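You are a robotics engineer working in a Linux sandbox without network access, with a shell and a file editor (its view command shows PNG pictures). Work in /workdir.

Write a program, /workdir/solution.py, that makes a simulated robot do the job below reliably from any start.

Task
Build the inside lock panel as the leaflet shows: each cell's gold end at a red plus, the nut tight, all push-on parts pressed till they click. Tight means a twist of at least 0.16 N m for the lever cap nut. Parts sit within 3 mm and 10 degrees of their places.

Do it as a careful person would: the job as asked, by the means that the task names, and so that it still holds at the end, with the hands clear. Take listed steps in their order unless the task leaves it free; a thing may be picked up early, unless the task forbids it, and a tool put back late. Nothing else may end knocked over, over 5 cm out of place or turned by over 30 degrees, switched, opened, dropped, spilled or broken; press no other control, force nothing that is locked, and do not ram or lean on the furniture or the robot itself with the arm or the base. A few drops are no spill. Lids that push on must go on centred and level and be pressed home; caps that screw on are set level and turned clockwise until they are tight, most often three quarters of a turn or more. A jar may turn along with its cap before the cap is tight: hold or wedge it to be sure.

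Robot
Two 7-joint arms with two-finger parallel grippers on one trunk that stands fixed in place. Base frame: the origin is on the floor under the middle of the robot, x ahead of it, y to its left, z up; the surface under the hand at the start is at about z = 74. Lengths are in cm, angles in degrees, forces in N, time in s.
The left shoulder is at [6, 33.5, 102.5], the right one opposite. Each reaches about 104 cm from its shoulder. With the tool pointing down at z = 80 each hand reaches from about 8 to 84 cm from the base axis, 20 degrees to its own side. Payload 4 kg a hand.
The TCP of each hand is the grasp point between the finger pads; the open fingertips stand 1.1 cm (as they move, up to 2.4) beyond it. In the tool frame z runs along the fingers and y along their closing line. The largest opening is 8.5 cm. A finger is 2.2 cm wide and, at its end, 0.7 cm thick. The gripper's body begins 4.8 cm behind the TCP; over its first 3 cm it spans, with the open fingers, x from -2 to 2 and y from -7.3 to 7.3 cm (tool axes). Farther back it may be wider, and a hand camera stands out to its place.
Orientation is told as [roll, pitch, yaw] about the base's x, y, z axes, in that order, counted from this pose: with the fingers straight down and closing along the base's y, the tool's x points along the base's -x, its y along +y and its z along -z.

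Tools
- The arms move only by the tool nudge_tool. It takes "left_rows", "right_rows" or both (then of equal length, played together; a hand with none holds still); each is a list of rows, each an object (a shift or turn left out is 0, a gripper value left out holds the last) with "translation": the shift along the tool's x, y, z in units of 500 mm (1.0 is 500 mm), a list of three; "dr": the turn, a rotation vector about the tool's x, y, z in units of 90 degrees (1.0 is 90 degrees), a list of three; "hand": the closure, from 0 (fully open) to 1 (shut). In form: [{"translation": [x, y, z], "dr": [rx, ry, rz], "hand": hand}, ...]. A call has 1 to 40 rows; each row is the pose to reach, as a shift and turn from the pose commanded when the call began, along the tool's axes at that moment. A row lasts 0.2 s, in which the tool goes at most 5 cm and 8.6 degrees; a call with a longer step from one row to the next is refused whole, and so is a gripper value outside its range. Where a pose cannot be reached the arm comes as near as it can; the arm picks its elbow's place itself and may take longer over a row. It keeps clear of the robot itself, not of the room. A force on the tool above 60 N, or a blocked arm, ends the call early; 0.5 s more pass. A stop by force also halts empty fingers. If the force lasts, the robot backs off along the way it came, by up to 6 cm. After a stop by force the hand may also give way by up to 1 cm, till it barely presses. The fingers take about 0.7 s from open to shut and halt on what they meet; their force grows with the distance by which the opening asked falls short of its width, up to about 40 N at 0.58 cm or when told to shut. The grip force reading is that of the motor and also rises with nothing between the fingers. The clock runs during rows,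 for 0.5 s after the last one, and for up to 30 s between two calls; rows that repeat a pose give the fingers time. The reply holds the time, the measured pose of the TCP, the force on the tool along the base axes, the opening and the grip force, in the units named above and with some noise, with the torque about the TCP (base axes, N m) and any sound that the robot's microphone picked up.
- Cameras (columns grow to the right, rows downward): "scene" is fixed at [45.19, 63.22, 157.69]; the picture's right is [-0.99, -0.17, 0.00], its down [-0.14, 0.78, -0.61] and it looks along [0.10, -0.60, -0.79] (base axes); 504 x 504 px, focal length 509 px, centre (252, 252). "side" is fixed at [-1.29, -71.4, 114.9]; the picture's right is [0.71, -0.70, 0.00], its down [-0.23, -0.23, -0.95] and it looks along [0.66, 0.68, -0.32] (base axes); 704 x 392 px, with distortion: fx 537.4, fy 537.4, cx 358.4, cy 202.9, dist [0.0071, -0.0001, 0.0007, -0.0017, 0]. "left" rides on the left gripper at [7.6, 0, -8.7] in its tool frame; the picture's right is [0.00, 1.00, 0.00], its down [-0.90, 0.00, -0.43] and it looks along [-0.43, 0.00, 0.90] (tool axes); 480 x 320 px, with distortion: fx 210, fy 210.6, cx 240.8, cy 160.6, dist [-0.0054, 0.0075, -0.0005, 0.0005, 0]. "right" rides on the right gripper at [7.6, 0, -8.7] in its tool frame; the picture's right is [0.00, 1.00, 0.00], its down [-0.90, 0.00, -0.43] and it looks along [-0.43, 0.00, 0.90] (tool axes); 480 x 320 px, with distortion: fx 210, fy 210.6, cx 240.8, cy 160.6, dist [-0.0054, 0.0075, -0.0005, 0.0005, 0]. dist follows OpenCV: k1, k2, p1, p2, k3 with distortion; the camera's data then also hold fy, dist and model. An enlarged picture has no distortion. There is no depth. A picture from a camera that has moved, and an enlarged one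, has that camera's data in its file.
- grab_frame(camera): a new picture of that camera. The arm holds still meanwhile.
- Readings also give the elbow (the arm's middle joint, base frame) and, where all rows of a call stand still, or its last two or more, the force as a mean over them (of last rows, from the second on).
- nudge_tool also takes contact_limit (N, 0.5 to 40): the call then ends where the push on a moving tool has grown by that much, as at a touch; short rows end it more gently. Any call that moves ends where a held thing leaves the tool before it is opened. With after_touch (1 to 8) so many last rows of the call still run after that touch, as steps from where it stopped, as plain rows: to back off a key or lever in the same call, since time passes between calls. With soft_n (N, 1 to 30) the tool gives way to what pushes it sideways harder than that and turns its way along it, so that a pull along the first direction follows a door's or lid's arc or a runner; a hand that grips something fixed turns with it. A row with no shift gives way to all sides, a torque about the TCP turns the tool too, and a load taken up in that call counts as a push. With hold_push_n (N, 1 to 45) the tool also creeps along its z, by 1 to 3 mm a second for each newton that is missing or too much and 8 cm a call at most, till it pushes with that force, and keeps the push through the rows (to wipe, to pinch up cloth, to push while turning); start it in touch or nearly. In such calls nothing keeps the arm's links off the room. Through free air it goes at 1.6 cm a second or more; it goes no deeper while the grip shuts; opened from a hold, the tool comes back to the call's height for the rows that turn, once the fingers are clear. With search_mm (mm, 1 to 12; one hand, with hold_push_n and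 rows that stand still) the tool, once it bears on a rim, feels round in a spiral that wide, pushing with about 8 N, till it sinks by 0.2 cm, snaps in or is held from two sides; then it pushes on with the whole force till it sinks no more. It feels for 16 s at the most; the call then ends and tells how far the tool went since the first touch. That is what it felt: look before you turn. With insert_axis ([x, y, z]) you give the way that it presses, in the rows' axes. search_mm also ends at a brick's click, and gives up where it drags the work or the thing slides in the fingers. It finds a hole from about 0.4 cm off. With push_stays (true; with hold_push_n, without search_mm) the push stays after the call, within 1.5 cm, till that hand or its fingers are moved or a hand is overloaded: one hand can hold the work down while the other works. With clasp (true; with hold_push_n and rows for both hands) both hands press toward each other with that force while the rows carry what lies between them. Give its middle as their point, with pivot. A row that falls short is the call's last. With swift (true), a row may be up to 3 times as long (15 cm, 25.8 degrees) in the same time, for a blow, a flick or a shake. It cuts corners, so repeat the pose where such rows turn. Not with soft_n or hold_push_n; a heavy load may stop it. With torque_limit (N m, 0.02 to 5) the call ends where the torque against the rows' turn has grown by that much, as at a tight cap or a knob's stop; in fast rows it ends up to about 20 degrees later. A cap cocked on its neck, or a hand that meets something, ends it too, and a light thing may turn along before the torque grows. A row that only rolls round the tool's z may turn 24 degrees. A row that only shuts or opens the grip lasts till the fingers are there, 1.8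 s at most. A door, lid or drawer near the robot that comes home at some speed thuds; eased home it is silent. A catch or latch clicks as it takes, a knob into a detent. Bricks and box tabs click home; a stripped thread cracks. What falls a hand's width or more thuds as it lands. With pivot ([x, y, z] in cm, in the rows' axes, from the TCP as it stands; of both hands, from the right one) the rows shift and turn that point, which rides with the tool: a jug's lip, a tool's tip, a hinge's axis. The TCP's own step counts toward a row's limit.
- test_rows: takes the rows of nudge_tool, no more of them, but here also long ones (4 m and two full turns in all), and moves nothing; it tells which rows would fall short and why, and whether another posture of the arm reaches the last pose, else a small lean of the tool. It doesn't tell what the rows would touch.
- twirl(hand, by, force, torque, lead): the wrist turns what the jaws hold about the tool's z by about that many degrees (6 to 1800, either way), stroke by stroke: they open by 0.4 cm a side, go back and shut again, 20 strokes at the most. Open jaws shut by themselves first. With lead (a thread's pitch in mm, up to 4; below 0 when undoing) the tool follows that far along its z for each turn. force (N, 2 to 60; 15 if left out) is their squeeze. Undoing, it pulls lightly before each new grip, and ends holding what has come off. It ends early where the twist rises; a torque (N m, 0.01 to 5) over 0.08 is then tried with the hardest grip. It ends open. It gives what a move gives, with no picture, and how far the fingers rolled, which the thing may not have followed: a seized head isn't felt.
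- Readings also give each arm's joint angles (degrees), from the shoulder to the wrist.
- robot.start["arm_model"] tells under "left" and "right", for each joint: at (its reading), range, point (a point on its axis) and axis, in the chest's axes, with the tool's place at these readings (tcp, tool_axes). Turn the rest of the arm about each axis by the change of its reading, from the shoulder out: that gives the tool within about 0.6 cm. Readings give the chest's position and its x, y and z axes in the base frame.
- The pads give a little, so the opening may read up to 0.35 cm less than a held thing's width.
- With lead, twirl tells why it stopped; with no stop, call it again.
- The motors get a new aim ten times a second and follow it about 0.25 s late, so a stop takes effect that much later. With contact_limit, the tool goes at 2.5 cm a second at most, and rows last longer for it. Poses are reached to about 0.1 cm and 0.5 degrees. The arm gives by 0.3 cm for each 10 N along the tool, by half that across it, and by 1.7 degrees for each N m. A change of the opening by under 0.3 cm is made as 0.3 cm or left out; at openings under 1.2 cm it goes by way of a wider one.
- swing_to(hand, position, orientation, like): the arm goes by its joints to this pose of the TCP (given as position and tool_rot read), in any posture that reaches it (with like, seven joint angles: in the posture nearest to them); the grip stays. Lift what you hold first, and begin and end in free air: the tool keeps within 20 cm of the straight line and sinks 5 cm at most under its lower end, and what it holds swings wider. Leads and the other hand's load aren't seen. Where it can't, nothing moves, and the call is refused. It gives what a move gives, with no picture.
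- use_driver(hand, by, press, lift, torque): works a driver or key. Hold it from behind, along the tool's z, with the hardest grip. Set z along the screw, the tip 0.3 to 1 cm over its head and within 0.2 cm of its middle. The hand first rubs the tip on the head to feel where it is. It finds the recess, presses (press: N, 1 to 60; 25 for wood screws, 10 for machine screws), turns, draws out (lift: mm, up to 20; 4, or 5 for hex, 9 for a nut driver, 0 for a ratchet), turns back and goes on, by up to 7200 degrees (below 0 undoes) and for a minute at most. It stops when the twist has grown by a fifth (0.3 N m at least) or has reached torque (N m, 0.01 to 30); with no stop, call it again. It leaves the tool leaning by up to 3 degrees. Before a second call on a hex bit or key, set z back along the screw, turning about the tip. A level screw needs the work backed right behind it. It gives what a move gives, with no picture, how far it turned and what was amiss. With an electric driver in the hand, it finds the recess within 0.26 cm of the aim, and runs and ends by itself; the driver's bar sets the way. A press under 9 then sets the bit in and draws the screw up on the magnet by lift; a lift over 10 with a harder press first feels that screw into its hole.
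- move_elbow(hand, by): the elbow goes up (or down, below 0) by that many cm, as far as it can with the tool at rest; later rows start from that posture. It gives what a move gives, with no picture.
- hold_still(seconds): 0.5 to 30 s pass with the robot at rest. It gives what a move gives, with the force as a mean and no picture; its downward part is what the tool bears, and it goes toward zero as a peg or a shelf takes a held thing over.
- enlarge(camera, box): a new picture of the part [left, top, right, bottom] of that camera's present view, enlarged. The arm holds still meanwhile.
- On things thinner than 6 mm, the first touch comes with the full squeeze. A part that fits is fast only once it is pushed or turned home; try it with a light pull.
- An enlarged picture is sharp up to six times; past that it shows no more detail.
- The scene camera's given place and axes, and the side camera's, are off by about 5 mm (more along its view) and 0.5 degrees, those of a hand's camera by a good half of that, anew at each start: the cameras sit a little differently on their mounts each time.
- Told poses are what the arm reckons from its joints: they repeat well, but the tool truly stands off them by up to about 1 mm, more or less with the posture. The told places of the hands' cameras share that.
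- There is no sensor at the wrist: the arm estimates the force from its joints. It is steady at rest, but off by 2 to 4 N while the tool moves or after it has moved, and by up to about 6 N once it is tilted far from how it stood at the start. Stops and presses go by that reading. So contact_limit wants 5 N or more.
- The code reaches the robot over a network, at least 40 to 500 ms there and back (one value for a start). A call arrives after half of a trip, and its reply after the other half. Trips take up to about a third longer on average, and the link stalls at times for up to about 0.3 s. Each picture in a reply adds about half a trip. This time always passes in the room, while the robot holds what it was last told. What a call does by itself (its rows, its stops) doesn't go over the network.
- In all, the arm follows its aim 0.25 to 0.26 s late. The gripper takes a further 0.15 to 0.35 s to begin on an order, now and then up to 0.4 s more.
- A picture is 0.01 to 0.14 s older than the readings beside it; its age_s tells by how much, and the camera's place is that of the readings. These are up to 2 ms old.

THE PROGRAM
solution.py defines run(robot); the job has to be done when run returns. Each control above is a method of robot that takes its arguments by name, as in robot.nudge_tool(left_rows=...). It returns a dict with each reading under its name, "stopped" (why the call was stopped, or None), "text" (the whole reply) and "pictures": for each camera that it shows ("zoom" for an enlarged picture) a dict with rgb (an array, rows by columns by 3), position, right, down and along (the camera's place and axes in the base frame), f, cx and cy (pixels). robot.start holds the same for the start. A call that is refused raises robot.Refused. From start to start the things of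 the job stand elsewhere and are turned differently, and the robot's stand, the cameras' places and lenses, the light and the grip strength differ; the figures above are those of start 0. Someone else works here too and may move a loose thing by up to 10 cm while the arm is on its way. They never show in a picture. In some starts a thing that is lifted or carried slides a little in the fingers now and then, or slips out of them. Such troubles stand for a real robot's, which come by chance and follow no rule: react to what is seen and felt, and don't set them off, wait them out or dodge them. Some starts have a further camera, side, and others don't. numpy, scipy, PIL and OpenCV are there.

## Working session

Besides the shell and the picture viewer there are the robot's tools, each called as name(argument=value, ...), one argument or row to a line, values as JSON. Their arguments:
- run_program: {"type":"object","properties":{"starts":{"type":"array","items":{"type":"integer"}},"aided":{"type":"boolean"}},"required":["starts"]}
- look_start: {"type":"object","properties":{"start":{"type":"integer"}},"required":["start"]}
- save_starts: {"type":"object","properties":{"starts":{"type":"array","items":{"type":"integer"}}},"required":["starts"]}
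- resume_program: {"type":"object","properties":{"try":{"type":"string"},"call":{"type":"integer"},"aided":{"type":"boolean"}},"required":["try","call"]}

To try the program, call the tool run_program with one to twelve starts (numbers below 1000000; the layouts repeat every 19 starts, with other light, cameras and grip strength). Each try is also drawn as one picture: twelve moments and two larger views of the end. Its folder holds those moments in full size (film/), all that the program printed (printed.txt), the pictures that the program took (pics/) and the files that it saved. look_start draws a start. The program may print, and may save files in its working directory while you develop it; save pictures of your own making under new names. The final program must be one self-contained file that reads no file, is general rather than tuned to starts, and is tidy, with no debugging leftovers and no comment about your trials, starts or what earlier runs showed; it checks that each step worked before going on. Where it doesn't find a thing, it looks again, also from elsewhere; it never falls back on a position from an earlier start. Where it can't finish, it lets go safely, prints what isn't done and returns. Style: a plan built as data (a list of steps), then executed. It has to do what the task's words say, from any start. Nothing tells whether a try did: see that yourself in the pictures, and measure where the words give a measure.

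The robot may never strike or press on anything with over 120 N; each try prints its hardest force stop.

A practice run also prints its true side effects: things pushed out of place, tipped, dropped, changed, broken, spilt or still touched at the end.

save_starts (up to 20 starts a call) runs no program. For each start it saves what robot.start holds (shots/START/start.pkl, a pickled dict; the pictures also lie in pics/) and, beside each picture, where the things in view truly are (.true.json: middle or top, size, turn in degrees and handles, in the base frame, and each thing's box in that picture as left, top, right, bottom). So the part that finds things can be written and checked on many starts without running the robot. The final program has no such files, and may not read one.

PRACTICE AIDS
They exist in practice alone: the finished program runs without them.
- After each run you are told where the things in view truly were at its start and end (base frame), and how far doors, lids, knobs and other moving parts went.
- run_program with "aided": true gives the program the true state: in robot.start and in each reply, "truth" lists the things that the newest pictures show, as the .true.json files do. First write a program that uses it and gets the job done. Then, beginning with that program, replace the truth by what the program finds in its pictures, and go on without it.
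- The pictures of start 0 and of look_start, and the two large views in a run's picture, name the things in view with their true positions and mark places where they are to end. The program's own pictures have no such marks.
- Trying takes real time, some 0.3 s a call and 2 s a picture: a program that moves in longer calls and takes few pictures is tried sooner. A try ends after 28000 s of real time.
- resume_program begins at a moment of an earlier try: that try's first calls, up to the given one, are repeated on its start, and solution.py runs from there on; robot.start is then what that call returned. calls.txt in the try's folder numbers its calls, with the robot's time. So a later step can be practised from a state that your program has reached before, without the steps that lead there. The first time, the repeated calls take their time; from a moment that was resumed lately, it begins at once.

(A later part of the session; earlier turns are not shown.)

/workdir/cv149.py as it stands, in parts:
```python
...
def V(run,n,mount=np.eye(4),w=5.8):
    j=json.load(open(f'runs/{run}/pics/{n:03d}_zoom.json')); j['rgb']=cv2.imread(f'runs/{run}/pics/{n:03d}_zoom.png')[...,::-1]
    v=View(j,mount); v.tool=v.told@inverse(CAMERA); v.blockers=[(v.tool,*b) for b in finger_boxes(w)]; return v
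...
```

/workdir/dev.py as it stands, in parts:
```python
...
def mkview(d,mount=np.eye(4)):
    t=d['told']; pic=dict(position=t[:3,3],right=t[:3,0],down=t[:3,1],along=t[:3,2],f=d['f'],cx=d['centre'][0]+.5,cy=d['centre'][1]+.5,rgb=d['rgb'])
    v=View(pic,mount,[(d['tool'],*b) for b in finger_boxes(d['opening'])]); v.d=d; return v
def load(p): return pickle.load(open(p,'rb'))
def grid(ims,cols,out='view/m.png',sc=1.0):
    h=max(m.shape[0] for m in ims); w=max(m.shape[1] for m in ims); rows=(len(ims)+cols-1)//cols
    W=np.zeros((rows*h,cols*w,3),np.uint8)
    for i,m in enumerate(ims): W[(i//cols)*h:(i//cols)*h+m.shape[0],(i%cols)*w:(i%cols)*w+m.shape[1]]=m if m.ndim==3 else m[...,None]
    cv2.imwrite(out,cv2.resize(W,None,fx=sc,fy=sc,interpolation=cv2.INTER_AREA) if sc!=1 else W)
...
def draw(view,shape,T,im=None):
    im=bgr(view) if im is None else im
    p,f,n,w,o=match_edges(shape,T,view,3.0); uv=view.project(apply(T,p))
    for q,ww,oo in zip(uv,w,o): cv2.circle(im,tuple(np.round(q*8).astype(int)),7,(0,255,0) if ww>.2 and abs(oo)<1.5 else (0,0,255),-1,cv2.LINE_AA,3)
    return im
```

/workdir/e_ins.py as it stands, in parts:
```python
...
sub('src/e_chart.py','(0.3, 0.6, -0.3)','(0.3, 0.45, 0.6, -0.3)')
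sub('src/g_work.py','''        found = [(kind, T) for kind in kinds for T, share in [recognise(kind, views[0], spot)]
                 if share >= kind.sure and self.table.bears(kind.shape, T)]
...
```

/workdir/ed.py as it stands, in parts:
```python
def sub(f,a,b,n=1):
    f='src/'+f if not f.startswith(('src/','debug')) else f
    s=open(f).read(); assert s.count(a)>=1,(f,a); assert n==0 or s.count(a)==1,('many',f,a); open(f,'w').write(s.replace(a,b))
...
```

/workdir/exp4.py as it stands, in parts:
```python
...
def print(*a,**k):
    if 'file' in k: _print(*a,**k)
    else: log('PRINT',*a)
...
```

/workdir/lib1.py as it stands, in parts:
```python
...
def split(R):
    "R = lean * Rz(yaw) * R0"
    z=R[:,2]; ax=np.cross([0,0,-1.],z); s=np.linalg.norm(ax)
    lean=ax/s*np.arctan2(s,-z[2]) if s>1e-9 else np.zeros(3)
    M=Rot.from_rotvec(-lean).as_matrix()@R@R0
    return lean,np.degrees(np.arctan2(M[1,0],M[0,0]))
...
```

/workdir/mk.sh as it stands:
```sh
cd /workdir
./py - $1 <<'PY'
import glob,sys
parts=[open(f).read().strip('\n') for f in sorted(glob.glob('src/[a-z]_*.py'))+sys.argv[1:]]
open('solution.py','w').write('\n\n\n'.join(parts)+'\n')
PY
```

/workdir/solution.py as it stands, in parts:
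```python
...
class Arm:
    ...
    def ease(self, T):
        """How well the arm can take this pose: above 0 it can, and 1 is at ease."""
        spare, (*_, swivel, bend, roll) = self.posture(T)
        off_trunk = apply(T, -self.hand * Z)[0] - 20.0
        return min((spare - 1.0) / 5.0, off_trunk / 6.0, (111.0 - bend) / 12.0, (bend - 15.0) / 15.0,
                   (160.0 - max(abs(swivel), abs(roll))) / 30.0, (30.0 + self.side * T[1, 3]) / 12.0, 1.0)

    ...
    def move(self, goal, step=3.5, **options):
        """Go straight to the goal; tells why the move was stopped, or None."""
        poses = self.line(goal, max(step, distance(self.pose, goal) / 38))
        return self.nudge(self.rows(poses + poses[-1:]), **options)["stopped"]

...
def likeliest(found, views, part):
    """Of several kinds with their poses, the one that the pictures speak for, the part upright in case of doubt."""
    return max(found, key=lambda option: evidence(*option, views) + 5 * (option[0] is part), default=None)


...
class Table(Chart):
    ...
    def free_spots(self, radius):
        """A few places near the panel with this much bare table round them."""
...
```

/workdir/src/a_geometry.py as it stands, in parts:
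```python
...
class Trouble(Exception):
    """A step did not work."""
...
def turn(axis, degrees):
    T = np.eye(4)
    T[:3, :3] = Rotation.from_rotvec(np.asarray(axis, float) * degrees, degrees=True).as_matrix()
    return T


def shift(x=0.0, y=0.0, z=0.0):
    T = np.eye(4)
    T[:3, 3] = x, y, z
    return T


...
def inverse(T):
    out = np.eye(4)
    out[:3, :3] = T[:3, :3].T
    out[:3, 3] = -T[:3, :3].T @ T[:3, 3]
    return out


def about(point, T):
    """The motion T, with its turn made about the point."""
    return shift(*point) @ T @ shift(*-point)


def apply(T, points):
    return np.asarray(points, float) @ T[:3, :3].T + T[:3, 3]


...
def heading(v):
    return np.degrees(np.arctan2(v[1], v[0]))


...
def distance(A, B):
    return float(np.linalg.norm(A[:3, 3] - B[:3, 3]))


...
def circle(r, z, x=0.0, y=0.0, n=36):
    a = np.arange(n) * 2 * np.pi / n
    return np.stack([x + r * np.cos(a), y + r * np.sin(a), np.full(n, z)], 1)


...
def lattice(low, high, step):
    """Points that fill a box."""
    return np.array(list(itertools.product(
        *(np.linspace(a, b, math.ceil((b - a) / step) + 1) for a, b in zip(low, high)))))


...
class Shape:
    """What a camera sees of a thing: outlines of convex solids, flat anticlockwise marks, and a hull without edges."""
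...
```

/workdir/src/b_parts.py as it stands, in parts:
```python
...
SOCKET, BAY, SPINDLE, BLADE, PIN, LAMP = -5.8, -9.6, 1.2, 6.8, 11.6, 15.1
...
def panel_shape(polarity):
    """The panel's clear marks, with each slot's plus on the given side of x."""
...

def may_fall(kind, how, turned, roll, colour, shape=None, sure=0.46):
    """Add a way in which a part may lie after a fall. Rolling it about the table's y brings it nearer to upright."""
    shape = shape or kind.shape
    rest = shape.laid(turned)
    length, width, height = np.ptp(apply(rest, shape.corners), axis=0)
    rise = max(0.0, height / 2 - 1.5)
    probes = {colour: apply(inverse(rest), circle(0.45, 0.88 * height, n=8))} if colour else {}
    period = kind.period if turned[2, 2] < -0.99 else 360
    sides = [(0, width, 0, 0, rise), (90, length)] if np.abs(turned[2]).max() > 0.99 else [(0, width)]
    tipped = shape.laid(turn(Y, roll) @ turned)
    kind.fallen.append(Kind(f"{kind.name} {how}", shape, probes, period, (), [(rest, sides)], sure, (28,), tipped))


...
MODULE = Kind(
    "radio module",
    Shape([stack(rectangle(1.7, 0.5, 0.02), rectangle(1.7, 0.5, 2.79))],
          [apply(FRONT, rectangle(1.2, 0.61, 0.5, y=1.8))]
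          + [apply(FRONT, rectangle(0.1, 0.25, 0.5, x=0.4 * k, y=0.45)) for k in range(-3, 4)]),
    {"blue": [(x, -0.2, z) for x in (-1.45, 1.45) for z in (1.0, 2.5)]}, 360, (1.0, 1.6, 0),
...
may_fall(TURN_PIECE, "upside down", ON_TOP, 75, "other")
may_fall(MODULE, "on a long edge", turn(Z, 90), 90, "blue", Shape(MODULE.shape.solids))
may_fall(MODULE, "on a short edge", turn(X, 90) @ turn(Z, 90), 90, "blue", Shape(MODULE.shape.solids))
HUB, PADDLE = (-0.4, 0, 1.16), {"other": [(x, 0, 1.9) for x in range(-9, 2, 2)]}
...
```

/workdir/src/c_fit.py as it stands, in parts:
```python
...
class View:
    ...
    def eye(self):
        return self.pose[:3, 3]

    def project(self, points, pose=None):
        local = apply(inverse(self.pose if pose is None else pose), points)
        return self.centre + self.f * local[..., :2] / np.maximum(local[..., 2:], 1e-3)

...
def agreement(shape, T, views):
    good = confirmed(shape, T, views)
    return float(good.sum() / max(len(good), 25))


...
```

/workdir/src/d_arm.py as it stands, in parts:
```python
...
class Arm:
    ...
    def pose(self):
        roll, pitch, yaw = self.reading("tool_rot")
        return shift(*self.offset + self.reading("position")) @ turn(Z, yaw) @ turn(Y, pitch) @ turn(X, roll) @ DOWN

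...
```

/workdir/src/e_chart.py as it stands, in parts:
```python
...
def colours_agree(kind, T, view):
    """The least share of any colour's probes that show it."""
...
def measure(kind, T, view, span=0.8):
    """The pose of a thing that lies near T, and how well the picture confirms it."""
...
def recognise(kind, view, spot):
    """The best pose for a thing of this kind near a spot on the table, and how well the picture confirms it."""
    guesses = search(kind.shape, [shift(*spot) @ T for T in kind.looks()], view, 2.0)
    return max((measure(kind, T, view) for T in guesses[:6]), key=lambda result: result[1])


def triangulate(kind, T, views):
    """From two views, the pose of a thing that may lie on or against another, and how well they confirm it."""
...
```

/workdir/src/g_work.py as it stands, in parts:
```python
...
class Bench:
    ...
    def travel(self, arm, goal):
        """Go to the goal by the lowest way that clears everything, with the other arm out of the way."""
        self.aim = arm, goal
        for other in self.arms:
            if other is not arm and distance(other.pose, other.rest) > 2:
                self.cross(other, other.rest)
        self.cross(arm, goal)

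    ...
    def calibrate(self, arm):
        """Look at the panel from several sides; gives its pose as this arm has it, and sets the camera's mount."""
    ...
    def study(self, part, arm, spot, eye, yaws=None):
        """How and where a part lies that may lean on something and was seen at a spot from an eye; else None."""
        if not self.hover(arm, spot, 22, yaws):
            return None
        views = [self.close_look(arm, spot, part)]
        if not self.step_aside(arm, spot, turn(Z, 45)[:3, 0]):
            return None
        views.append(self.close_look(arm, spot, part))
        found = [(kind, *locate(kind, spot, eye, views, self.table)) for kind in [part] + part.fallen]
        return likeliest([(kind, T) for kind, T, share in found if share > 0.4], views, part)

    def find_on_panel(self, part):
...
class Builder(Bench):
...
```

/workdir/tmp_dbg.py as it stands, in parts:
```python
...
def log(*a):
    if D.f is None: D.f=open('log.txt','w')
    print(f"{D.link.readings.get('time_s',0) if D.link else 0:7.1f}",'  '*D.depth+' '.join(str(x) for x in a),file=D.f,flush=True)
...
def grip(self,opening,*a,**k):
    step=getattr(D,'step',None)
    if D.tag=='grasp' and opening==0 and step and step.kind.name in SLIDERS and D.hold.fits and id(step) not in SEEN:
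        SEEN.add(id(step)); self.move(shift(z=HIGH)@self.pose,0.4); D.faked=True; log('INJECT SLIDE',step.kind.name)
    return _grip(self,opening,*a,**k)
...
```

View /workdir/view/m.png

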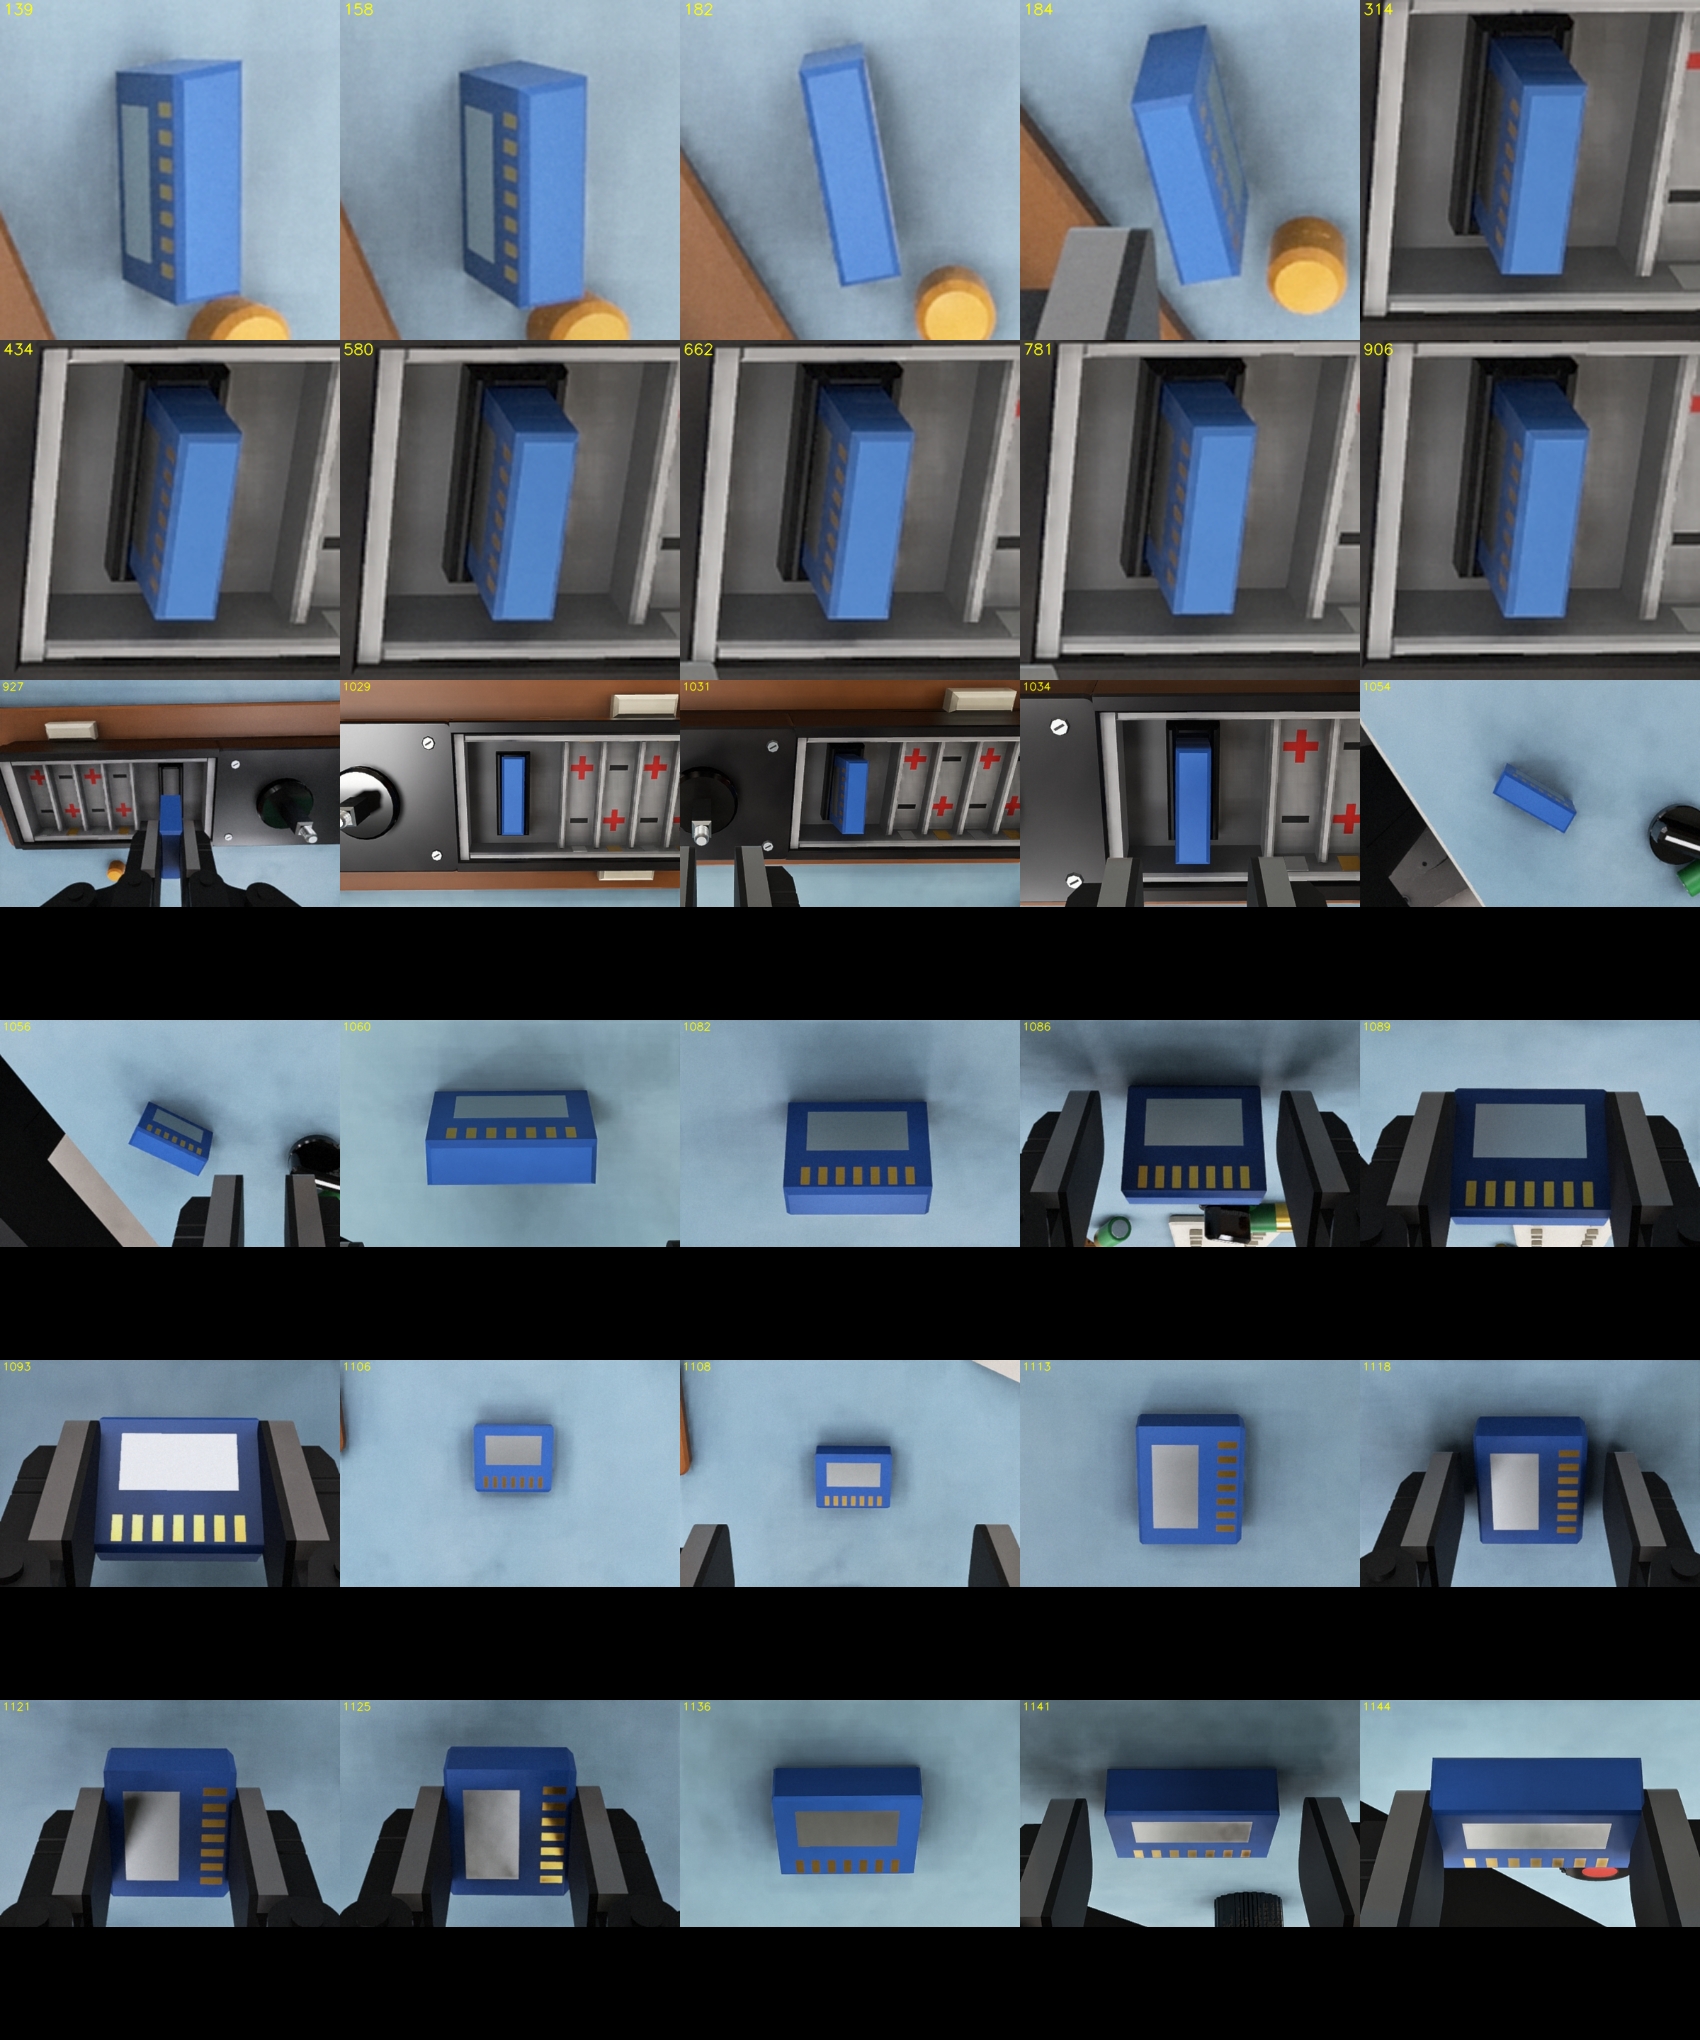

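```bash
cd /workdir && cat > m161c.py <<'EOF'
exec(open('cv149.py').read().split("run='047")[0])
run='050_start161'
ns=sorted(int(os.path.basename(f).split('_')[0]) for f in glob.glob(f'runs/{run}/pics/*_zoom.png'))
print(ns[:14]); cal=[n for n in ns if 8<n<24]
pan,mount,sh=calibrate(panel_shape([-1,1,-1,1]),shift(44,10,74),[V(run,n,w=8.5) for n in cal[-7:-1]]); print(pan[:3,3],np.round(sh,2))
k=MODULE.fallen[0]; a,b=V(run,137,mount,8.5),V(run,139,mount,8.5)
ray=a.pose[:3,:3]@np.r_[((np.array(a.rgb.shape[1::-1])/2-a.centre)/a.f),1]; spot=a.eye+ray*(74-a.eye[2])/ray[2]
T,s=recognise(k,a,spot); print(s); T,s=triangulate(k,T,[a,b]); print(s,T[:3,3]); ims=[]
for n in (143,148):
    v=V(run,n,mount,2.1); P,s=measure(k,T,v); print(n,s,agreement(k.shape,P,[v]),'colour',colours_agree(k,P,v),'module probes',colours_agree(MODULE,P,v),colours_agree(MODULE,P@turn(Z,180),v))
    im=draw(v,k.shape,P)
    for q in v.project(apply(P,k.probes['blue'])): cv2.circle(im,tuple(np.round(q).astype(int)),2,(0,255,255),-1)
    ims.append(im); T=P
grid(ims,2,sc=1.3)
EOF
./py m161c.py; cat exp4.py; sed -n '1,26p' src/e_chart.py; sed -n '/def best_match/,/^class Overview/p' src/e_chart.py
```

```text
[7, 9, 12, 14, 16, 19, 21, 24, 26, 29, 31, 34, 36, 39]
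[43.93  9.95 73.96] [0.72 0.95 0.98 0.89 0.98]
0.9662921348314607
0.7142857142857143 [51.97  2.58 73.98]
143 0.8770491803278688 0.8770491803278688 colour 1.0 module probes 1.0 1.0
148 0.0 0.8547008547008547 colour 0.29312497879017696 module probes 0.75 0.75

# fault injection: awkward poses
import zlib, dataclasses
TODO={}
def rng_of(self): return np.random.default_rng(zlib.crc32(repr((self.link.n,np.round(self.panel[:3,3],3).tolist())).encode()))
def mark(step,what): log('INJECT DROP',step.kind.name,'[',what); D.want=step.kind.name; D.before={k for k in D.truth}
_insert=Builder.insert
def insert(self,arm,step):
    todo=TODO.get(id(step),[]); rng=rng_of(self)
    if todo and todo[0] in('edge','side'):
        what=todo.pop(0); pts=np.vstack([hand_points(arm.opening+1.5),apply(arm.load.pose,step.kind.shape.corners)])
        for _ in range(200):
            if what=='edge': T=self.panel@shift(rng.choice([-1,1])*rng.uniform(3.0,4.8),rng.uniform(-12,14),0)@turn(Z,rng.uniform(0,360))@step.kind.shape.laid(np.eye(4))
            else: T=self.table.free_spots(8)[0]@turn(Z,rng.uniform(0,360))@step.kind.shape.laid(turn(X,rng.choice([-76,76])))
            P=T@inverse(arm.load.pose); q=apply(P,pts); P=shift(z=(self.table.at(self.table.relief,q)+self.table.level-q[:,2]).max()+(rng.uniform(0.6,3) if what=='edge' else 0.4))@P
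            if min(arm.ease(P),arm.ease(shift(z=8)@P))>0.2: break
        self.travel(arm,P); arm.grip(arm.opening+1.5); arm.move(shift(z=4)@arm.pose); arm.grip(0); mark(step,what)
        raise Trouble('injected drop')
    return _insert(self,arm,step)
Builder.insert=insert
_fetch=Builder.fetch
def fetch(self,step,kind,T,failed):
    todo=TODO.get(id(step),[])
    if todo and todo[0] in('flip','wheel') and kind is step.kind and angle(T[:3,2],Z)<3 and not self.table.on_panel(kind,T):
        what=todo.pop(0); D.mark=(step,what)
        if what=='flip' and kind is COVER: kind=dataclasses.replace(kind,tipped=kind.shape.laid(turn(Y,-112)@turn(Z,90)),grip=(),rests=[(turn(Z,90),[(0,5.8,4.5)])])
        elif what=='flip': kind=dataclasses.replace(kind,tipped=kind.shape.laid(turn(Y,-112)),grip=(),rests=[(np.eye(4),[(0,3.2,-0.4)])])
        else: kind=dataclasses.replace(kind,tipped=kind.fallen[0].shape.laid(ON_SIDE),grip=())
    return _fetch(self,step,kind,T,failed)
Builder.fetch=fetch
_recover=Builder.recover
def recover(self,failed):
    if getattr(D,'mark',None): mark(*D.mark); D.mark=None
    return _recover(self,failed)
Builder.recover=recover
_call2=Link.call
def call2(self,control,**a):
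    r=_call2(self,control,**a)
    if control=='enlarge' and getattr(D,'step',None) and D.tag in('look_round','overview'):
        ts=[t for t in r.get('truth',[]) if t['name'].endswith(D.step.kind.name)]
        if ts and (getattr(D,'want',None) or np.linalg.norm(np.subtract(ts[0]['centre'],getattr(D,'last',0)))>0.3) and D.step.kind is not CELL and D.armed(): t=ts[0]; D.last=t['centre']; D.want=None; log('TRUTH',np.array(t['centre'])-D.b.panel[:3,3],'tilt',t['tilt'])
    return r
Link.call=call2
_fit=Builder.fit; _find=Builder.find
class Skip(Exception): pass
def find(self,part):
    try: return _find(self,part)
    except Trouble:
        D.miss=getattr(D,'miss',0)+1
        if D.miss>=3: raise Skip()
        raise
Builder.find=find
def fit(self,step):
    D.miss=0; D.step=step; plan=list(RECIPE.get(step.kind.name,[])); TODO[id(step)]=list(plan); D.armed=lambda:len(TODO[id(step)])<len(plan)
    try: _fit(self,step)
    except (Skip,Trouble): D.depth=0; D.step=None; log('GAVE UP',step.kind.name,f'#{self.link.n}'); self.recover([])
Builder.fit=fit
_print=print
def print(*a,**k):
    if 'file' in k: _print(*a,**k)
    else: log('PRINT',*a)
_make_plan=make_plan
def make_plan(p): return [s for i,s in enumerate(_make_plan(p)) if i in SUBSET]


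# ---------------------------------------------------------------- the table from above

# Log ratios (red to green, blue to green) of each colour, once the table's own colour is divided out.
HUES = {"green": (-0.7, -0.7), "orange": (0.7, -1.05), "gold": (0.5, -0.95), "brown": (0.65, -0.5),
        "red": (1.2, -0.25), "blue": (-0.22, 0.5)}
TABLE_TINT = np.exp((-0.16, 0.0, 0.11))
CHART_HEIGHT = 0.7


def likeness(colour, relative):
    """How far colours relative to the table's are the named one, from 0 to 1; "other" is all that is not table."""
    red, green, blue = np.moveaxis(np.log((relative + 0.04) / 1.04), -1, 0)
    if colour == "dark":
        return np.clip((-0.15 - blue) / 0.5, 0, 1)
    if colour == "table":
        return 1 - likeness("other", relative)
    if colour == "other":
        off = np.maximum(np.hypot(red - green, blue - green) / 0.2, np.maximum(red / 0.45, -green / 1.1))
        return np.clip(3 * off - 1.3, 0, 1)
    a, b = np.array(HUES[colour]) / np.dot(HUES[colour], HUES[colour])
    along, across = a * (red - green) + b * (blue - green), a * (blue - green) - b * (red - green)
    return np.clip((along - 1.5 * np.abs(across) - 0.2) / 0.3, 0, 1)


    def best_match(self, kind, likely):
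        """The score and the pose of the best match for a thing of this kind, with each place weighted as likely."""
        view = self.view()
        edges = [cv2.GaussianBlur(m, (0, 0), 0.8) for m in edge_maps(view, 1)]
        clues = {colour: cv2.blur(likeness(colour, self.colour).astype(np.float32), (3, 3)) for colour in kind.probes}
        poses = [self.frame @ T for T in kind.looks()]
        best, which = np.zeros(self.x.shape, np.float32), np.zeros(self.x.shape, int)
        for i, T in enumerate(poses):
            _, uv, normals = edges_of(kind.shape, T, view)
            score = slid_sum([edges[b] for b in direction_bins(normals)], uv, self.half) / len(uv)
            for colour, points in kind.probes.items():
                score *= 0.1 + slid_sum([clues[colour]] * len(points), view.project(apply(T, points)),
                                        self.half) / len(points)
            which[score > best] = i
            best = np.maximum(best, score)
        best *= likely
        spot = np.unravel_index(best.argmax(), best.shape)
        return best[spot], shift(*self.frame[:3, :3] @ (self.x[spot], self.y[spot], 0.0)) @ poses[which[spot]]


class Overview(Chart):
```

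View /workdir/view/m.png

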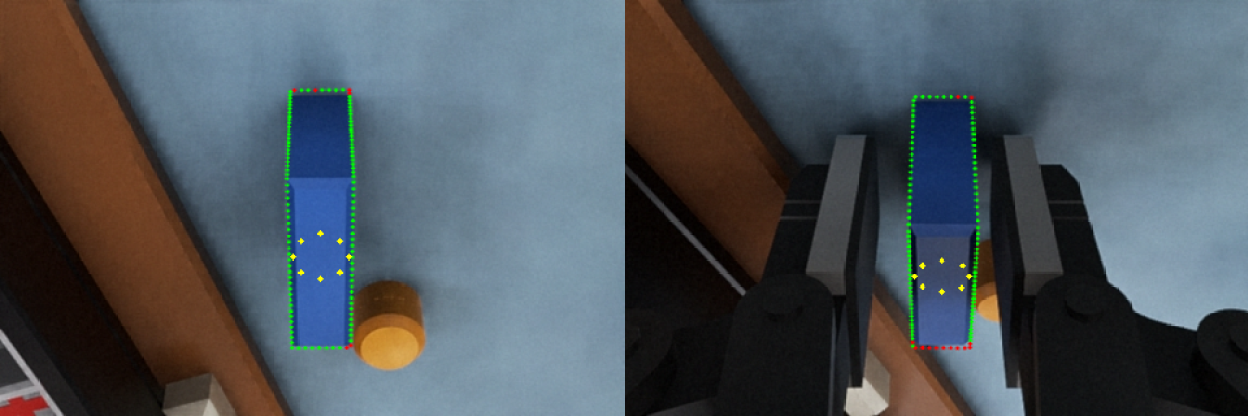

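```bash
cd /workdir && cat > m161d.py <<'EOF'
exec(open('dev.py').read())
np.set_printoptions(precision=2,suppress=True,linewidth=200)
from collections import defaultdict
F={k.name:k for k in MODULE.fallen}; R=defaultdict(list)
for p in sorted(glob.glob('runs/0[34]*/data.pkl')):
    for v in load(p)['views']:
        if v.get('kind') in F and v['tag'] in('confirm','examine'):
            k=F[v['kind']]; w=mkview(v,v['mount']); a=agreement(k.shape,v['P'],[w])
            if a>0.7 and v['P'][2,3]<76.5: R[k.name,v['tag']].append((colours_agree(k,v['P'],w),colours_agree(MODULE,v['P'],w)))
for key,r in R.items():
    r=np.array(r); print(key,len(r)); print('  old',np.sort(r[:,0])[:14]); print('  new',np.sort(r[:,1])[:14])
EOF
./py m161d.py
```

```text
('radio module on a short edge', 'examine') 11
  old [0.   0.38 0.44 0.52 0.53 0.55 1.   1.   1.   1.   1.  ]
  new [0.25 0.25 0.5  0.5  0.5  0.73 0.75 0.93 1.   1.   1.  ]
('radio module on a long edge', 'confirm') 21
  old [0.   0.26 0.55 0.56 0.59 0.6  0.7  0.71 0.74 0.77 0.81 0.81 0.94 1.  ]
  new [0.3  0.3  0.33 0.57 0.57 0.59 0.6  0.63 0.7  0.7  0.75 0.87 0.92 1.  ]
('radio module on a short edge', 'confirm') 8
  old [0.47 1.   1.   1.   1.   1.   1.   1.  ]
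  new [0.5  0.75 1.   1.   1.   1.   1.   1.  ]
```

```bash
cd /workdir && sed -i 's/colours_agree(MODULE,v\[.P.\],w)))/colours_agree(NEW,v["P"],w)))/; s/^F={/import dataclasses; NEW=dataclasses.replace(MODULE,probes={"blue":lattice((-1.45,0,0.3),(1.45,0,2.5),1.0)}); print(NEW.probes)\nF={/' m161d.py && ./py m161d.py; sed -n '/^def lattice/,/^$/p' src/a_geometry.py
```

```text
{'blue': array([[-1.45,  0.  ,  0.3 ],
       [-1.45,  0.  ,  1.03],
       [-1.45,  0.  ,  1.77],
       [-1.45,  0.  ,  2.5 ],
       [-0.48,  0.  ,  0.3 ],
       [-0.48,  0.  ,  1.03],
       [-0.48,  0.  ,  1.77],
       [-0.48,  0.  ,  2.5 ],
       [ 0.48,  0.  ,  0.3 ],
       [ 0.48,  0.  ,  1.03],
       [ 0.48,  0.  ,  1.77],
       [ 0.48,  0.  ,  2.5 ],
       [ 1.45,  0.  ,  0.3 ],
       [ 1.45,  0.  ,  1.03],
       [ 1.45,  0.  ,  1.77],
       [ 1.45,  0.  ,  2.5 ]])}
('radio module on a short edge', 'examine') 11
  old [0.   0.38 0.44 0.52 0.53 0.55 1.   1.   1.   1.   1.  ]
  new [0.19 0.23 0.23 0.25 0.26 0.41 0.72 0.75 1.   1.   1.  ]
('radio module on a long edge', 'confirm') 21
  old [0.   0.26 0.55 0.56 0.59 0.6  0.7  0.71 0.74 0.77 0.81 0.81 0.94 1.  ]
  new [0.52 0.55 0.55 0.55 0.56 0.57 0.58 0.62 0.63 0.63 0.67 0.75 0.75 0.75]
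('radio module on a short edge', 'confirm') 8
  old [0.47 1.   1.   1.   1.   1.   1.   1.  ]
  new [0.62 0.69 0.78 0.81 1.   1.   1.   1.  ]
def lattice(low, high, step):
    """Points that fill a box."""
    return np.array(list(itertools.product(
        *(np.linspace(a, b, math.ceil((b - a) / step) + 1) for a, b in zip(low, high)))))
```

```bash
cd /workdir && cat > e_mod.py <<'EOF'
from ed import *
sub('src/b_parts.py','def may_fall(kind, how, turned, roll, colour, shape=None, sure=0.46):','def may_fall(kind, how, turned, roll, colour, shape=None, sure=0.46, spots=None):')
sub('src/b_parts.py','''    probes = {colour: apply(inverse(rest), circle(0.45, 0.88 * height, n=8))} if colour else {}
''','''    spots = apply(inverse(rest), circle(0.45, 0.88 * height, n=8)) if spots is None else spots
    probes = {colour: spots} if colour else {}
''')
sub('src/b_parts.py','''may_fall(MODULE, "on a long edge", turn(Z, 90), 90, "blue", Shape(MODULE.shape.solids))
''','''may_fall(MODULE, "on a long edge", turn(Z, 90), 90, "blue", Shape(MODULE.shape.solids),
         spots=lattice((-1.45, 0, 0.3), (1.45, 0, 2.5), 1.0))
''')
sub('src/g_work.py','''        """How and where a part lies that may lean on something and was seen at a spot from an eye; else None."""
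''','''        """How and where a part lies that may lean on something and was seen at a spot from an eye; else None.

        A module that stands outside its socket counts as fallen: only flat does it show clearly where its contacts are.
        """
''')
sub('src/g_work.py','''        return likeliest([(kind, T) for kind, T, share in found if share > 0.4], views, part)
''','''        found = likeliest([(kind, T) for kind, T, share in found if share > 0.4], views, part)
        if found and found[0] is MODULE:
            T = found[1]
            if T[2, 2] > 0.7 and distance(T, self.shell @ shift(0, SOCKET, 1.6)) > 0.8:
                return MODULE.fallen[0], T
        return found
''')
EOF
./py e_mod.py; sed -n '/^def distance/,/^$/p' src/a_geometry.py; cat > exp6.py <<'EOF'

# fault injection: the module is left standing upside down
GOOD=MODULE.shape; MODULE.shape=Shape(GOOD.solids,[apply(about(GOOD.middle,turn(Y,180)),m) for m in GOOD.marks])
_insert=Builder.insert; _find=Builder.find; ST={'n':0}
def insert(self,arm,step):
    if step.kind is MODULE and ST['n']==0:
        ST['n']=1; MODULE.shape=GOOD; log('INJECT upside down')
        for S in self.table.free_spots(8):
            P=S@turn(Z,heading((arm.pose@arm.load.pose)[:3,0]))@inverse(arm.load.pose)
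            if min(arm.ease(P),arm.ease(shift(z=8)@P))>0.2: break
        self.travel(arm,shift(z=2)@P); arm.move(P,0.2,contact_limit=6); arm.grip(arm.opening+1.5); arm.move(shift(z=4)@arm.pose); arm.grip(0)
        raise Trouble('injected drop')
    return _insert(self,arm,step)
def find(self,part):
    if ST['n']==1 and ASKEW(self): self.misses=5
    ST['n']*=2
    return _find(self,part)
Builder.insert=insert; Builder.find=find
_make_plan=make_plan
def make_plan(p): return _make_plan(p)[:1]
ASKEW=lambda s: s.panel[1,3]>-2
EOF
cat debug.py exp6.py > tmp_dbg.py; sh mk.sh tmp_dbg.py; ./py -m py_compile solution.py
```

```text
def distance(A, B):
    return float(np.linalg.norm(A[:3, 3] - B[:3, 3]))
```

run_program(
  starts=[9,5,12],
  aided=true,
)

```text
start 9: the program ran to its end; ended at 581 s after 254 calls; force stops 0; side effects: none; picture: runs/051_start9/film.png
truly, at the start (base frame, cm): large trim ring middle [47.6, 42.9, 74.4], turned 55.0 degrees; medium trim ring middle [27.3, 38.2, 74.4], turned -87.0 degrees; small trim ring middle [55.3, 39.3, 74.4], turned -18.0 degrees; paddle lever middle [56.2, 28.3, 75.2], turned 15.0 degrees; battery cell middle [33.8, -9.4, 74.7], turned 96.0 degrees; battery cell middle [25.3, -15.8, 74.7], turned 160.0 degrees; battery cell middle [42.1, -14.9, 74.7], turned -126.0 degrees; battery cell middle [28.5, -35.5, 74.7], turned 23.0 degrees; lever cap nut middle [43.4, 34.0, 74.7], turned 24.0 degrees; turn piece middle [32.1, -7.3, 75.0], turned 42.0 degrees; privacy button middle [27.4, 15.1, 74.8], turned -162.0 degrees; lamp lens middle [52.3, -0.7, 74.6], turned -126.0 degrees; radio module middle [26.6, 4.4, 74.5], turned -108.0 degrees; cell bay cover middle [55.8, -23.7, 74.6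], turned -78.0 degrees; inside panel shell middle [44.0, 10.0, 78.1], turned -90.0 degrees; cell rest middle [32.5, -22.0, 74.5], turned -90.0 degrees
truly, at the end (base frame, cm): large trim ring middle [47.6, 42.9, 74.4], turned 55.0 degrees; medium trim ring middle [27.3, 38.2, 74.4], turned -87.0 degrees; small trim ring middle [55.3, 39.3, 74.4], turned -18.0 degrees; paddle lever middle [56.2, 28.3, 75.2], turned 15.0 degrees; battery cell middle [33.8, -9.4, 74.7], turned 96.0 degrees; battery cell middle [25.3, -15.8, 74.7], turned 160.0 degrees; battery cell middle [42.1, -14.9, 74.7], turned -126.0 degrees; battery cell middle [28.5, -35.5, 74.7], turned 23.0 degrees; lever cap nut middle [43.4, 34.0, 74.7], turned 24.0 degrees; turn piece middle [32.1, -7.3, 75.0], turned 42.0 degrees; privacy button middle [27.4, 15.1, 74.8], turned -162.0 degrees; lamp lens middle [52.3, -0.7, 74.6], turned -126.0 degrees; radio module middle [44.0, 4.2, 76.7], turned -91.0 degrees; cell bay cover middle [55.8, -23.7, 74.6], turned -78.0 degrees; cell rest middle [32.5, -22.0, 74.5], turned -90.0 degrees
Trouble: injected drop.

start 5: the program ran to its end; ended at 625 s after 273 calls; force stops 0; side effects: none; picture: runs/051_start5/film.png
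truly, at the start (base frame, cm): large trim ring middle [71.7, 42.8, 74.4], turned 172.0 degrees; medium trim ring middle [52.1, 30.4, 74.4], turned 12.0 degrees; small trim ring middle [62.5, 25.7, 74.4], turned 141.0 degrees; paddle lever middle [46.2, 42.6, 75.2], turned -95.0 degrees; battery cell middle [46.3, -23.0, 75.3], turned 61.0 degrees; battery cell middle [41.9, -28.9, 75.0], turned -100.0 degrees; battery cell middle [41.7, -37.1, 74.7], turned -11.0 degrees; battery cell middle [56.4, -47.8, 74.7], turned 12.0 degrees; lever cap nut middle [47.8, 21.9, 74.7], turned -155.0 degrees; turn piece middle [44.6, 34.6, 75.0], turned 106.0 degrees; privacy button middle [54.0, -23.3, 74.8], turned 15.0 degrees; lamp lens middle [69.9, -7.8, 74.6], turned -106.0 degrees; radio module middle [49.9, -9.8, 74.5], turned -1.0 degrees; cell bay cover middle [64.9, -35.9, 74.6], turned -26.0 degrees; inside panel shell middle [59.0, 0.0, 78.1], turned -90.0 degrees; cell rest middle [47.5, -32.0, 74.5], turned -90.0 degrees
truly, at the end (base frame, cm): large trim ring middle [71.7, 42.8, 74.4], turned 172.0 degrees; medium trim ring middle [52.1, 30.4, 74.4], turned 12.0 degrees; small trim ring middle [62.5, 25.7, 74.4], turned 141.0 degrees; paddle lever middle [46.2, 42.6, 75.2], turned -95.0 degrees; battery cell middle [46.3, -23.0, 75.3], turned 61.0 degrees; battery cell middle [41.9, -28.9, 75.0], turned -100.0 degrees; battery cell middle [41.7, -37.1, 74.7], turned -11.0 degrees; battery cell middle [56.4, -47.8, 74.7], turned 12.0 degrees; lever cap nut middle [47.8, 21.9, 74.7], turned -155.0 degrees; turn piece middle [44.6, 34.6, 75.0], turned 106.0 degrees; privacy button middle [54.0, -23.3, 74.8], turned 15.0 degrees; lamp lens middle [69.9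, -7.8, 74.6], turned -106.0 degrees; radio module middle [59.1, -5.8, 76.7], turned 91.0 degrees; cell bay cover middle [64.9, -35.9, 74.6], turned -26.0 degrees; cell rest middle [47.5, -32.0, 74.5], turned -90.0 degrees
Trouble: injected drop.

start 12: the program ran to its end; ended at 474 s after 204 calls; force stops 0; side effects: none; picture: runs/051_start12/film.png
truly, at the start (base frame, cm): large trim ring middle [43.9, 32.6, 74.4], turned -78.0 degrees; medium trim ring middle [42.7, 39.8, 74.4], turned 114.0 degrees; small trim ring middle [42.2, 21.4, 74.4], turned -121.0 degrees; paddle lever middle [72.0, 28.0, 75.2], turned 165.0 degrees; battery cell middle [46.8, -19.6, 74.7], turned 43.0 degrees; battery cell middle [55.9, -24.9, 74.7], turned 85.0 degrees; battery cell middle [51.4, -39.5, 75.3], turned -99.0 degrees; battery cell middle [42.6, -36.9, 74.7], turned -153.0 degrees; lever cap nut middle [53.2, 31.4, 74.7], turned 121.0 degrees; turn piece middle [70.8, 3.9, 75.0], turned 164.0 degrees; privacy button middle [67.5, -2.5, 74.8], turned -105.0 degrees; lamp lens middle [38.5, 3.7, 74.6], turned 164.0 degrees; radio module middle [71.7, -12.6, 74.5], turned 109.0 degrees; cell bay cover middle [71.0, -28.4, 74.6], turned -61.0 degrees; cell rest middle [51.8, -37.2, 74.5], turned -99.0 degrees; inside panel shell middle [59.0, -5.0, 78.1], turned -90.0 degrees
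truly, at the end (base frame, cm): large trim ring middle [43.9, 32.6, 74.4], turned -78.0 degrees; medium trim ring middle [42.7, 39.8, 74.4], turned 114.0 degrees; small trim ring middle [42.2, 21.4, 74.4], turned -121.0 degrees; paddle lever middle [72.0, 28.0, 75.2], turned 165.0 degrees; battery cell middle [46.8, -19.6, 74.7], turned 43.0 degrees; battery cell middle [55.9, -24.9, 74.7], turned 85.0 degrees; battery cell middle [51.4, -39.5, 75.3], turned -99.0 degrees; battery cell middle [42.6, -36.9, 74.7], turned -153.0 degrees; lever cap nut middle [53.2, 31.4, 74.7], turned 121.0 degrees; turn piece middle [70.8, 3.9, 75.0], turned 164.0 degrees; privacy button middle [67.5, -2.5, 74.8], turned -105.0 degrees; lamp lens middle [38.5, 3.7, 74.6], turned 164.0 degrees; radio module middle [59.1, -10.7, 76.7], turned -91.0 degrees; cell bay cover middle [71.0, -28.4, 74.6], turned -61.0 degrees; cell rest middle [51.8, -37.2, 74.5], turned -99.0 degrees
Trouble: injected drop.
```

```bash
cd /workdir && sh mk.sh && ./py -m py_compile solution.py && awk 'length>120' solution.py | wc -l && grep -c "development\|pickle\|open(\|INJECT" solution.py; cp solution.py /tmp/sol_052.py; rm -rf src_bak_052; cp -r src src_bak_052; for s in 9 5 12; do echo == $s; awk '/INJECT/{f=1} f' runs/051_start$s/log.txt | grep "locate\|recognise\|route\|TROUBLE\|snap\|DONE" | cut -c1-135; done
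```

```text
0
0
== 9
  270.8         locate radio module #113 [  0.82 -36.1    1.29] zaxis [0.01 0.02 1.  ] 0.95
  270.8         locate radio module on a long edge #113 [  0.82 -36.1    1.3 ] zaxis [0.01 0.01 1.  ] 0.95
  270.8         locate radio module on a short edge #113 [  0.5  -36.12   1.05] zaxis [-1.    0.03  0.02] 0.64
  270.8   route right w 3.4000000000000004 fits False tilt 1 cost 0.31 to [ 12.99 -19.38  -0.01  -0.01   0.03 179.97] last False cpu 2.
  347.1   route right w 3.4000000000000004 fits False tilt 55 cost 2.23 to [ -10.17   -0.09    0.73   29.56 -110.44 -110.4 ] last True 
  410.9       recognise radio module #166 [ -11.7     2.42    0.5   -28.93  110.84 -110.87] 0.94
  410.9       recognise radio module on a long edge #166 [ -10.73    0.55   -0.02    0.01   -0.03 -152.31] 0.56
  410.9       recognise radio module on a short edge #166 [ -12.25   -0.07    1.7  -108.13  -32.73 -108.13] 0.34
  413.8   route right w 3.4 fits False tilt 0 cost 3.48 to [  12.29  -18.16    0.51  -29.55  110.4  -110.44] last False cpu 4.1
  459.6   route right w 3.4 fits False tilt 35 cost 0.78 to [ 12.99 -19.38   0.01  -0.02  -0.    29.97] last False cpu 4.2
  511.5   route left w 1.0 fits True tilt 0 cost 0.21 to [ 0.   -5.8   1.33  0.    0.    0.  ] last True cpu 0.0
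  553.0   #237 nudge l {'hold_push_n': 12} tip [ 0.08 -5.83  3.05] F [-1.8, 0.5, 9.1] w 0.99 ['heard: snap']
  574.6 DONE radio module
== 5
  309.4         locate radio module #131 [-12.44 -50.83   1.18] zaxis [0.02 0.01 1.  ] 1.0
  309.4         locate radio module on a long edge #131 [-12.44 -50.83   1.18] zaxis [0.02 0.01 1.  ] 1.0
  309.4         locate radio module on a short edge #131 [-12.48 -50.8    1.55] zaxis [-0.86  0.51 -0.01] 0.6
  309.4   route right w 3.4000000000000004 fits False tilt 1 cost 0.19 to [ 13.62 -26.    -0.04   0.05  -0.01  29.99] last False cpu 2.
  376.2   route right w 3.4000000000000004 fits False tilt 55 cost 1.32 to [-13.91 -15.33   0.72  52.4  -90.7  -90.78] last True cpu 1.
  438.1       recognise radio module #185 [-16.42 -13.94   0.49 -52.23  90.89 -90.81] 0.94
  438.1       recognise radio module on a long edge #185 [ -16.15  -14.25   -0.03    0.03    0.06 -123.43] 0.49
  438.1       recognise radio module on a short edge #185 [-16.92 -15.26   1.69 104.34 -37.68 104.3 ] 0.2
  441.6   route left w 3.4 fits False tilt 0 cost 0.04 to [ -13.75    0.28    0.5    -0.01 -127.33  127.22] last False cpu 4.4
  490.4   route right w 3.4 fits False tilt 35 cost 1.14 to [-16.25  16.5    0.02   0.05  -0.01  29.99] last False cpu 4.6
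  548.8   route right w 1.0 fits True tilt 0 cost 0.04 to [ 0.   -5.8   1.33  0.    0.    0.  ] last True cpu 0.0
  603.6     #263 nudge r {'contact_limit': 6} tip [ 0.03 -5.78  4.32] F [-1.8, -1.5, 1.4] w 0.0 ['heard: snap', 'stopped in row 12 (rig
  616.0 DONE radio module
== 12
  275.6       recognise radio module #113 [   8.36  -42.08    0.49  -30.66 -109.63  109.62] 0.21
  275.6       recognise radio module on a long edge #113 [  8.42 -42.83  -0.03   0.    -0.01 149.9 ] 0.99
  275.6       recognise radio module on a short edge #113 [  9.54 -43.48   1.69 -23.54 -87.74 -23.55] 0.79
  278.7   route right w 3.4000000000000004 fits False tilt 55 cost 2.01 to [-17.34  -9.7    0.73  29.64 110.36 110.37] last True cpu 0.
  333.5       recognise radio module #140 [ -15.96   -7.29    0.5   -30.11 -110.03  110.01] 0.93
  333.5       recognise radio module on a long edge #140 [-16.08  -7.76  -0.02   0.01  -0.01 146.89] 0.44
  333.5       recognise radio module on a short edge #140 [-17.94  -8.34   1.7  110.4  -29.61 110.39] 0.0
  336.4   route left w 3.4 fits False tilt 35 cost 4.61 to [-13.62   1.64   0.     0.01   0.   -30.06] last False cpu 4.7
  389.3   route right w 1.0 fits True tilt 0 cost 0.11 to [ 0.   -5.8   1.33  0.    0.    0.  ] last True cpu 0.0
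  459.5     #198 nudge r {} tip [ 0.1  -5.74  4.18] F [-3.6, -0.3, 11.8] w 0.0 ['heard: snap']
  465.5 DONE radio module
```

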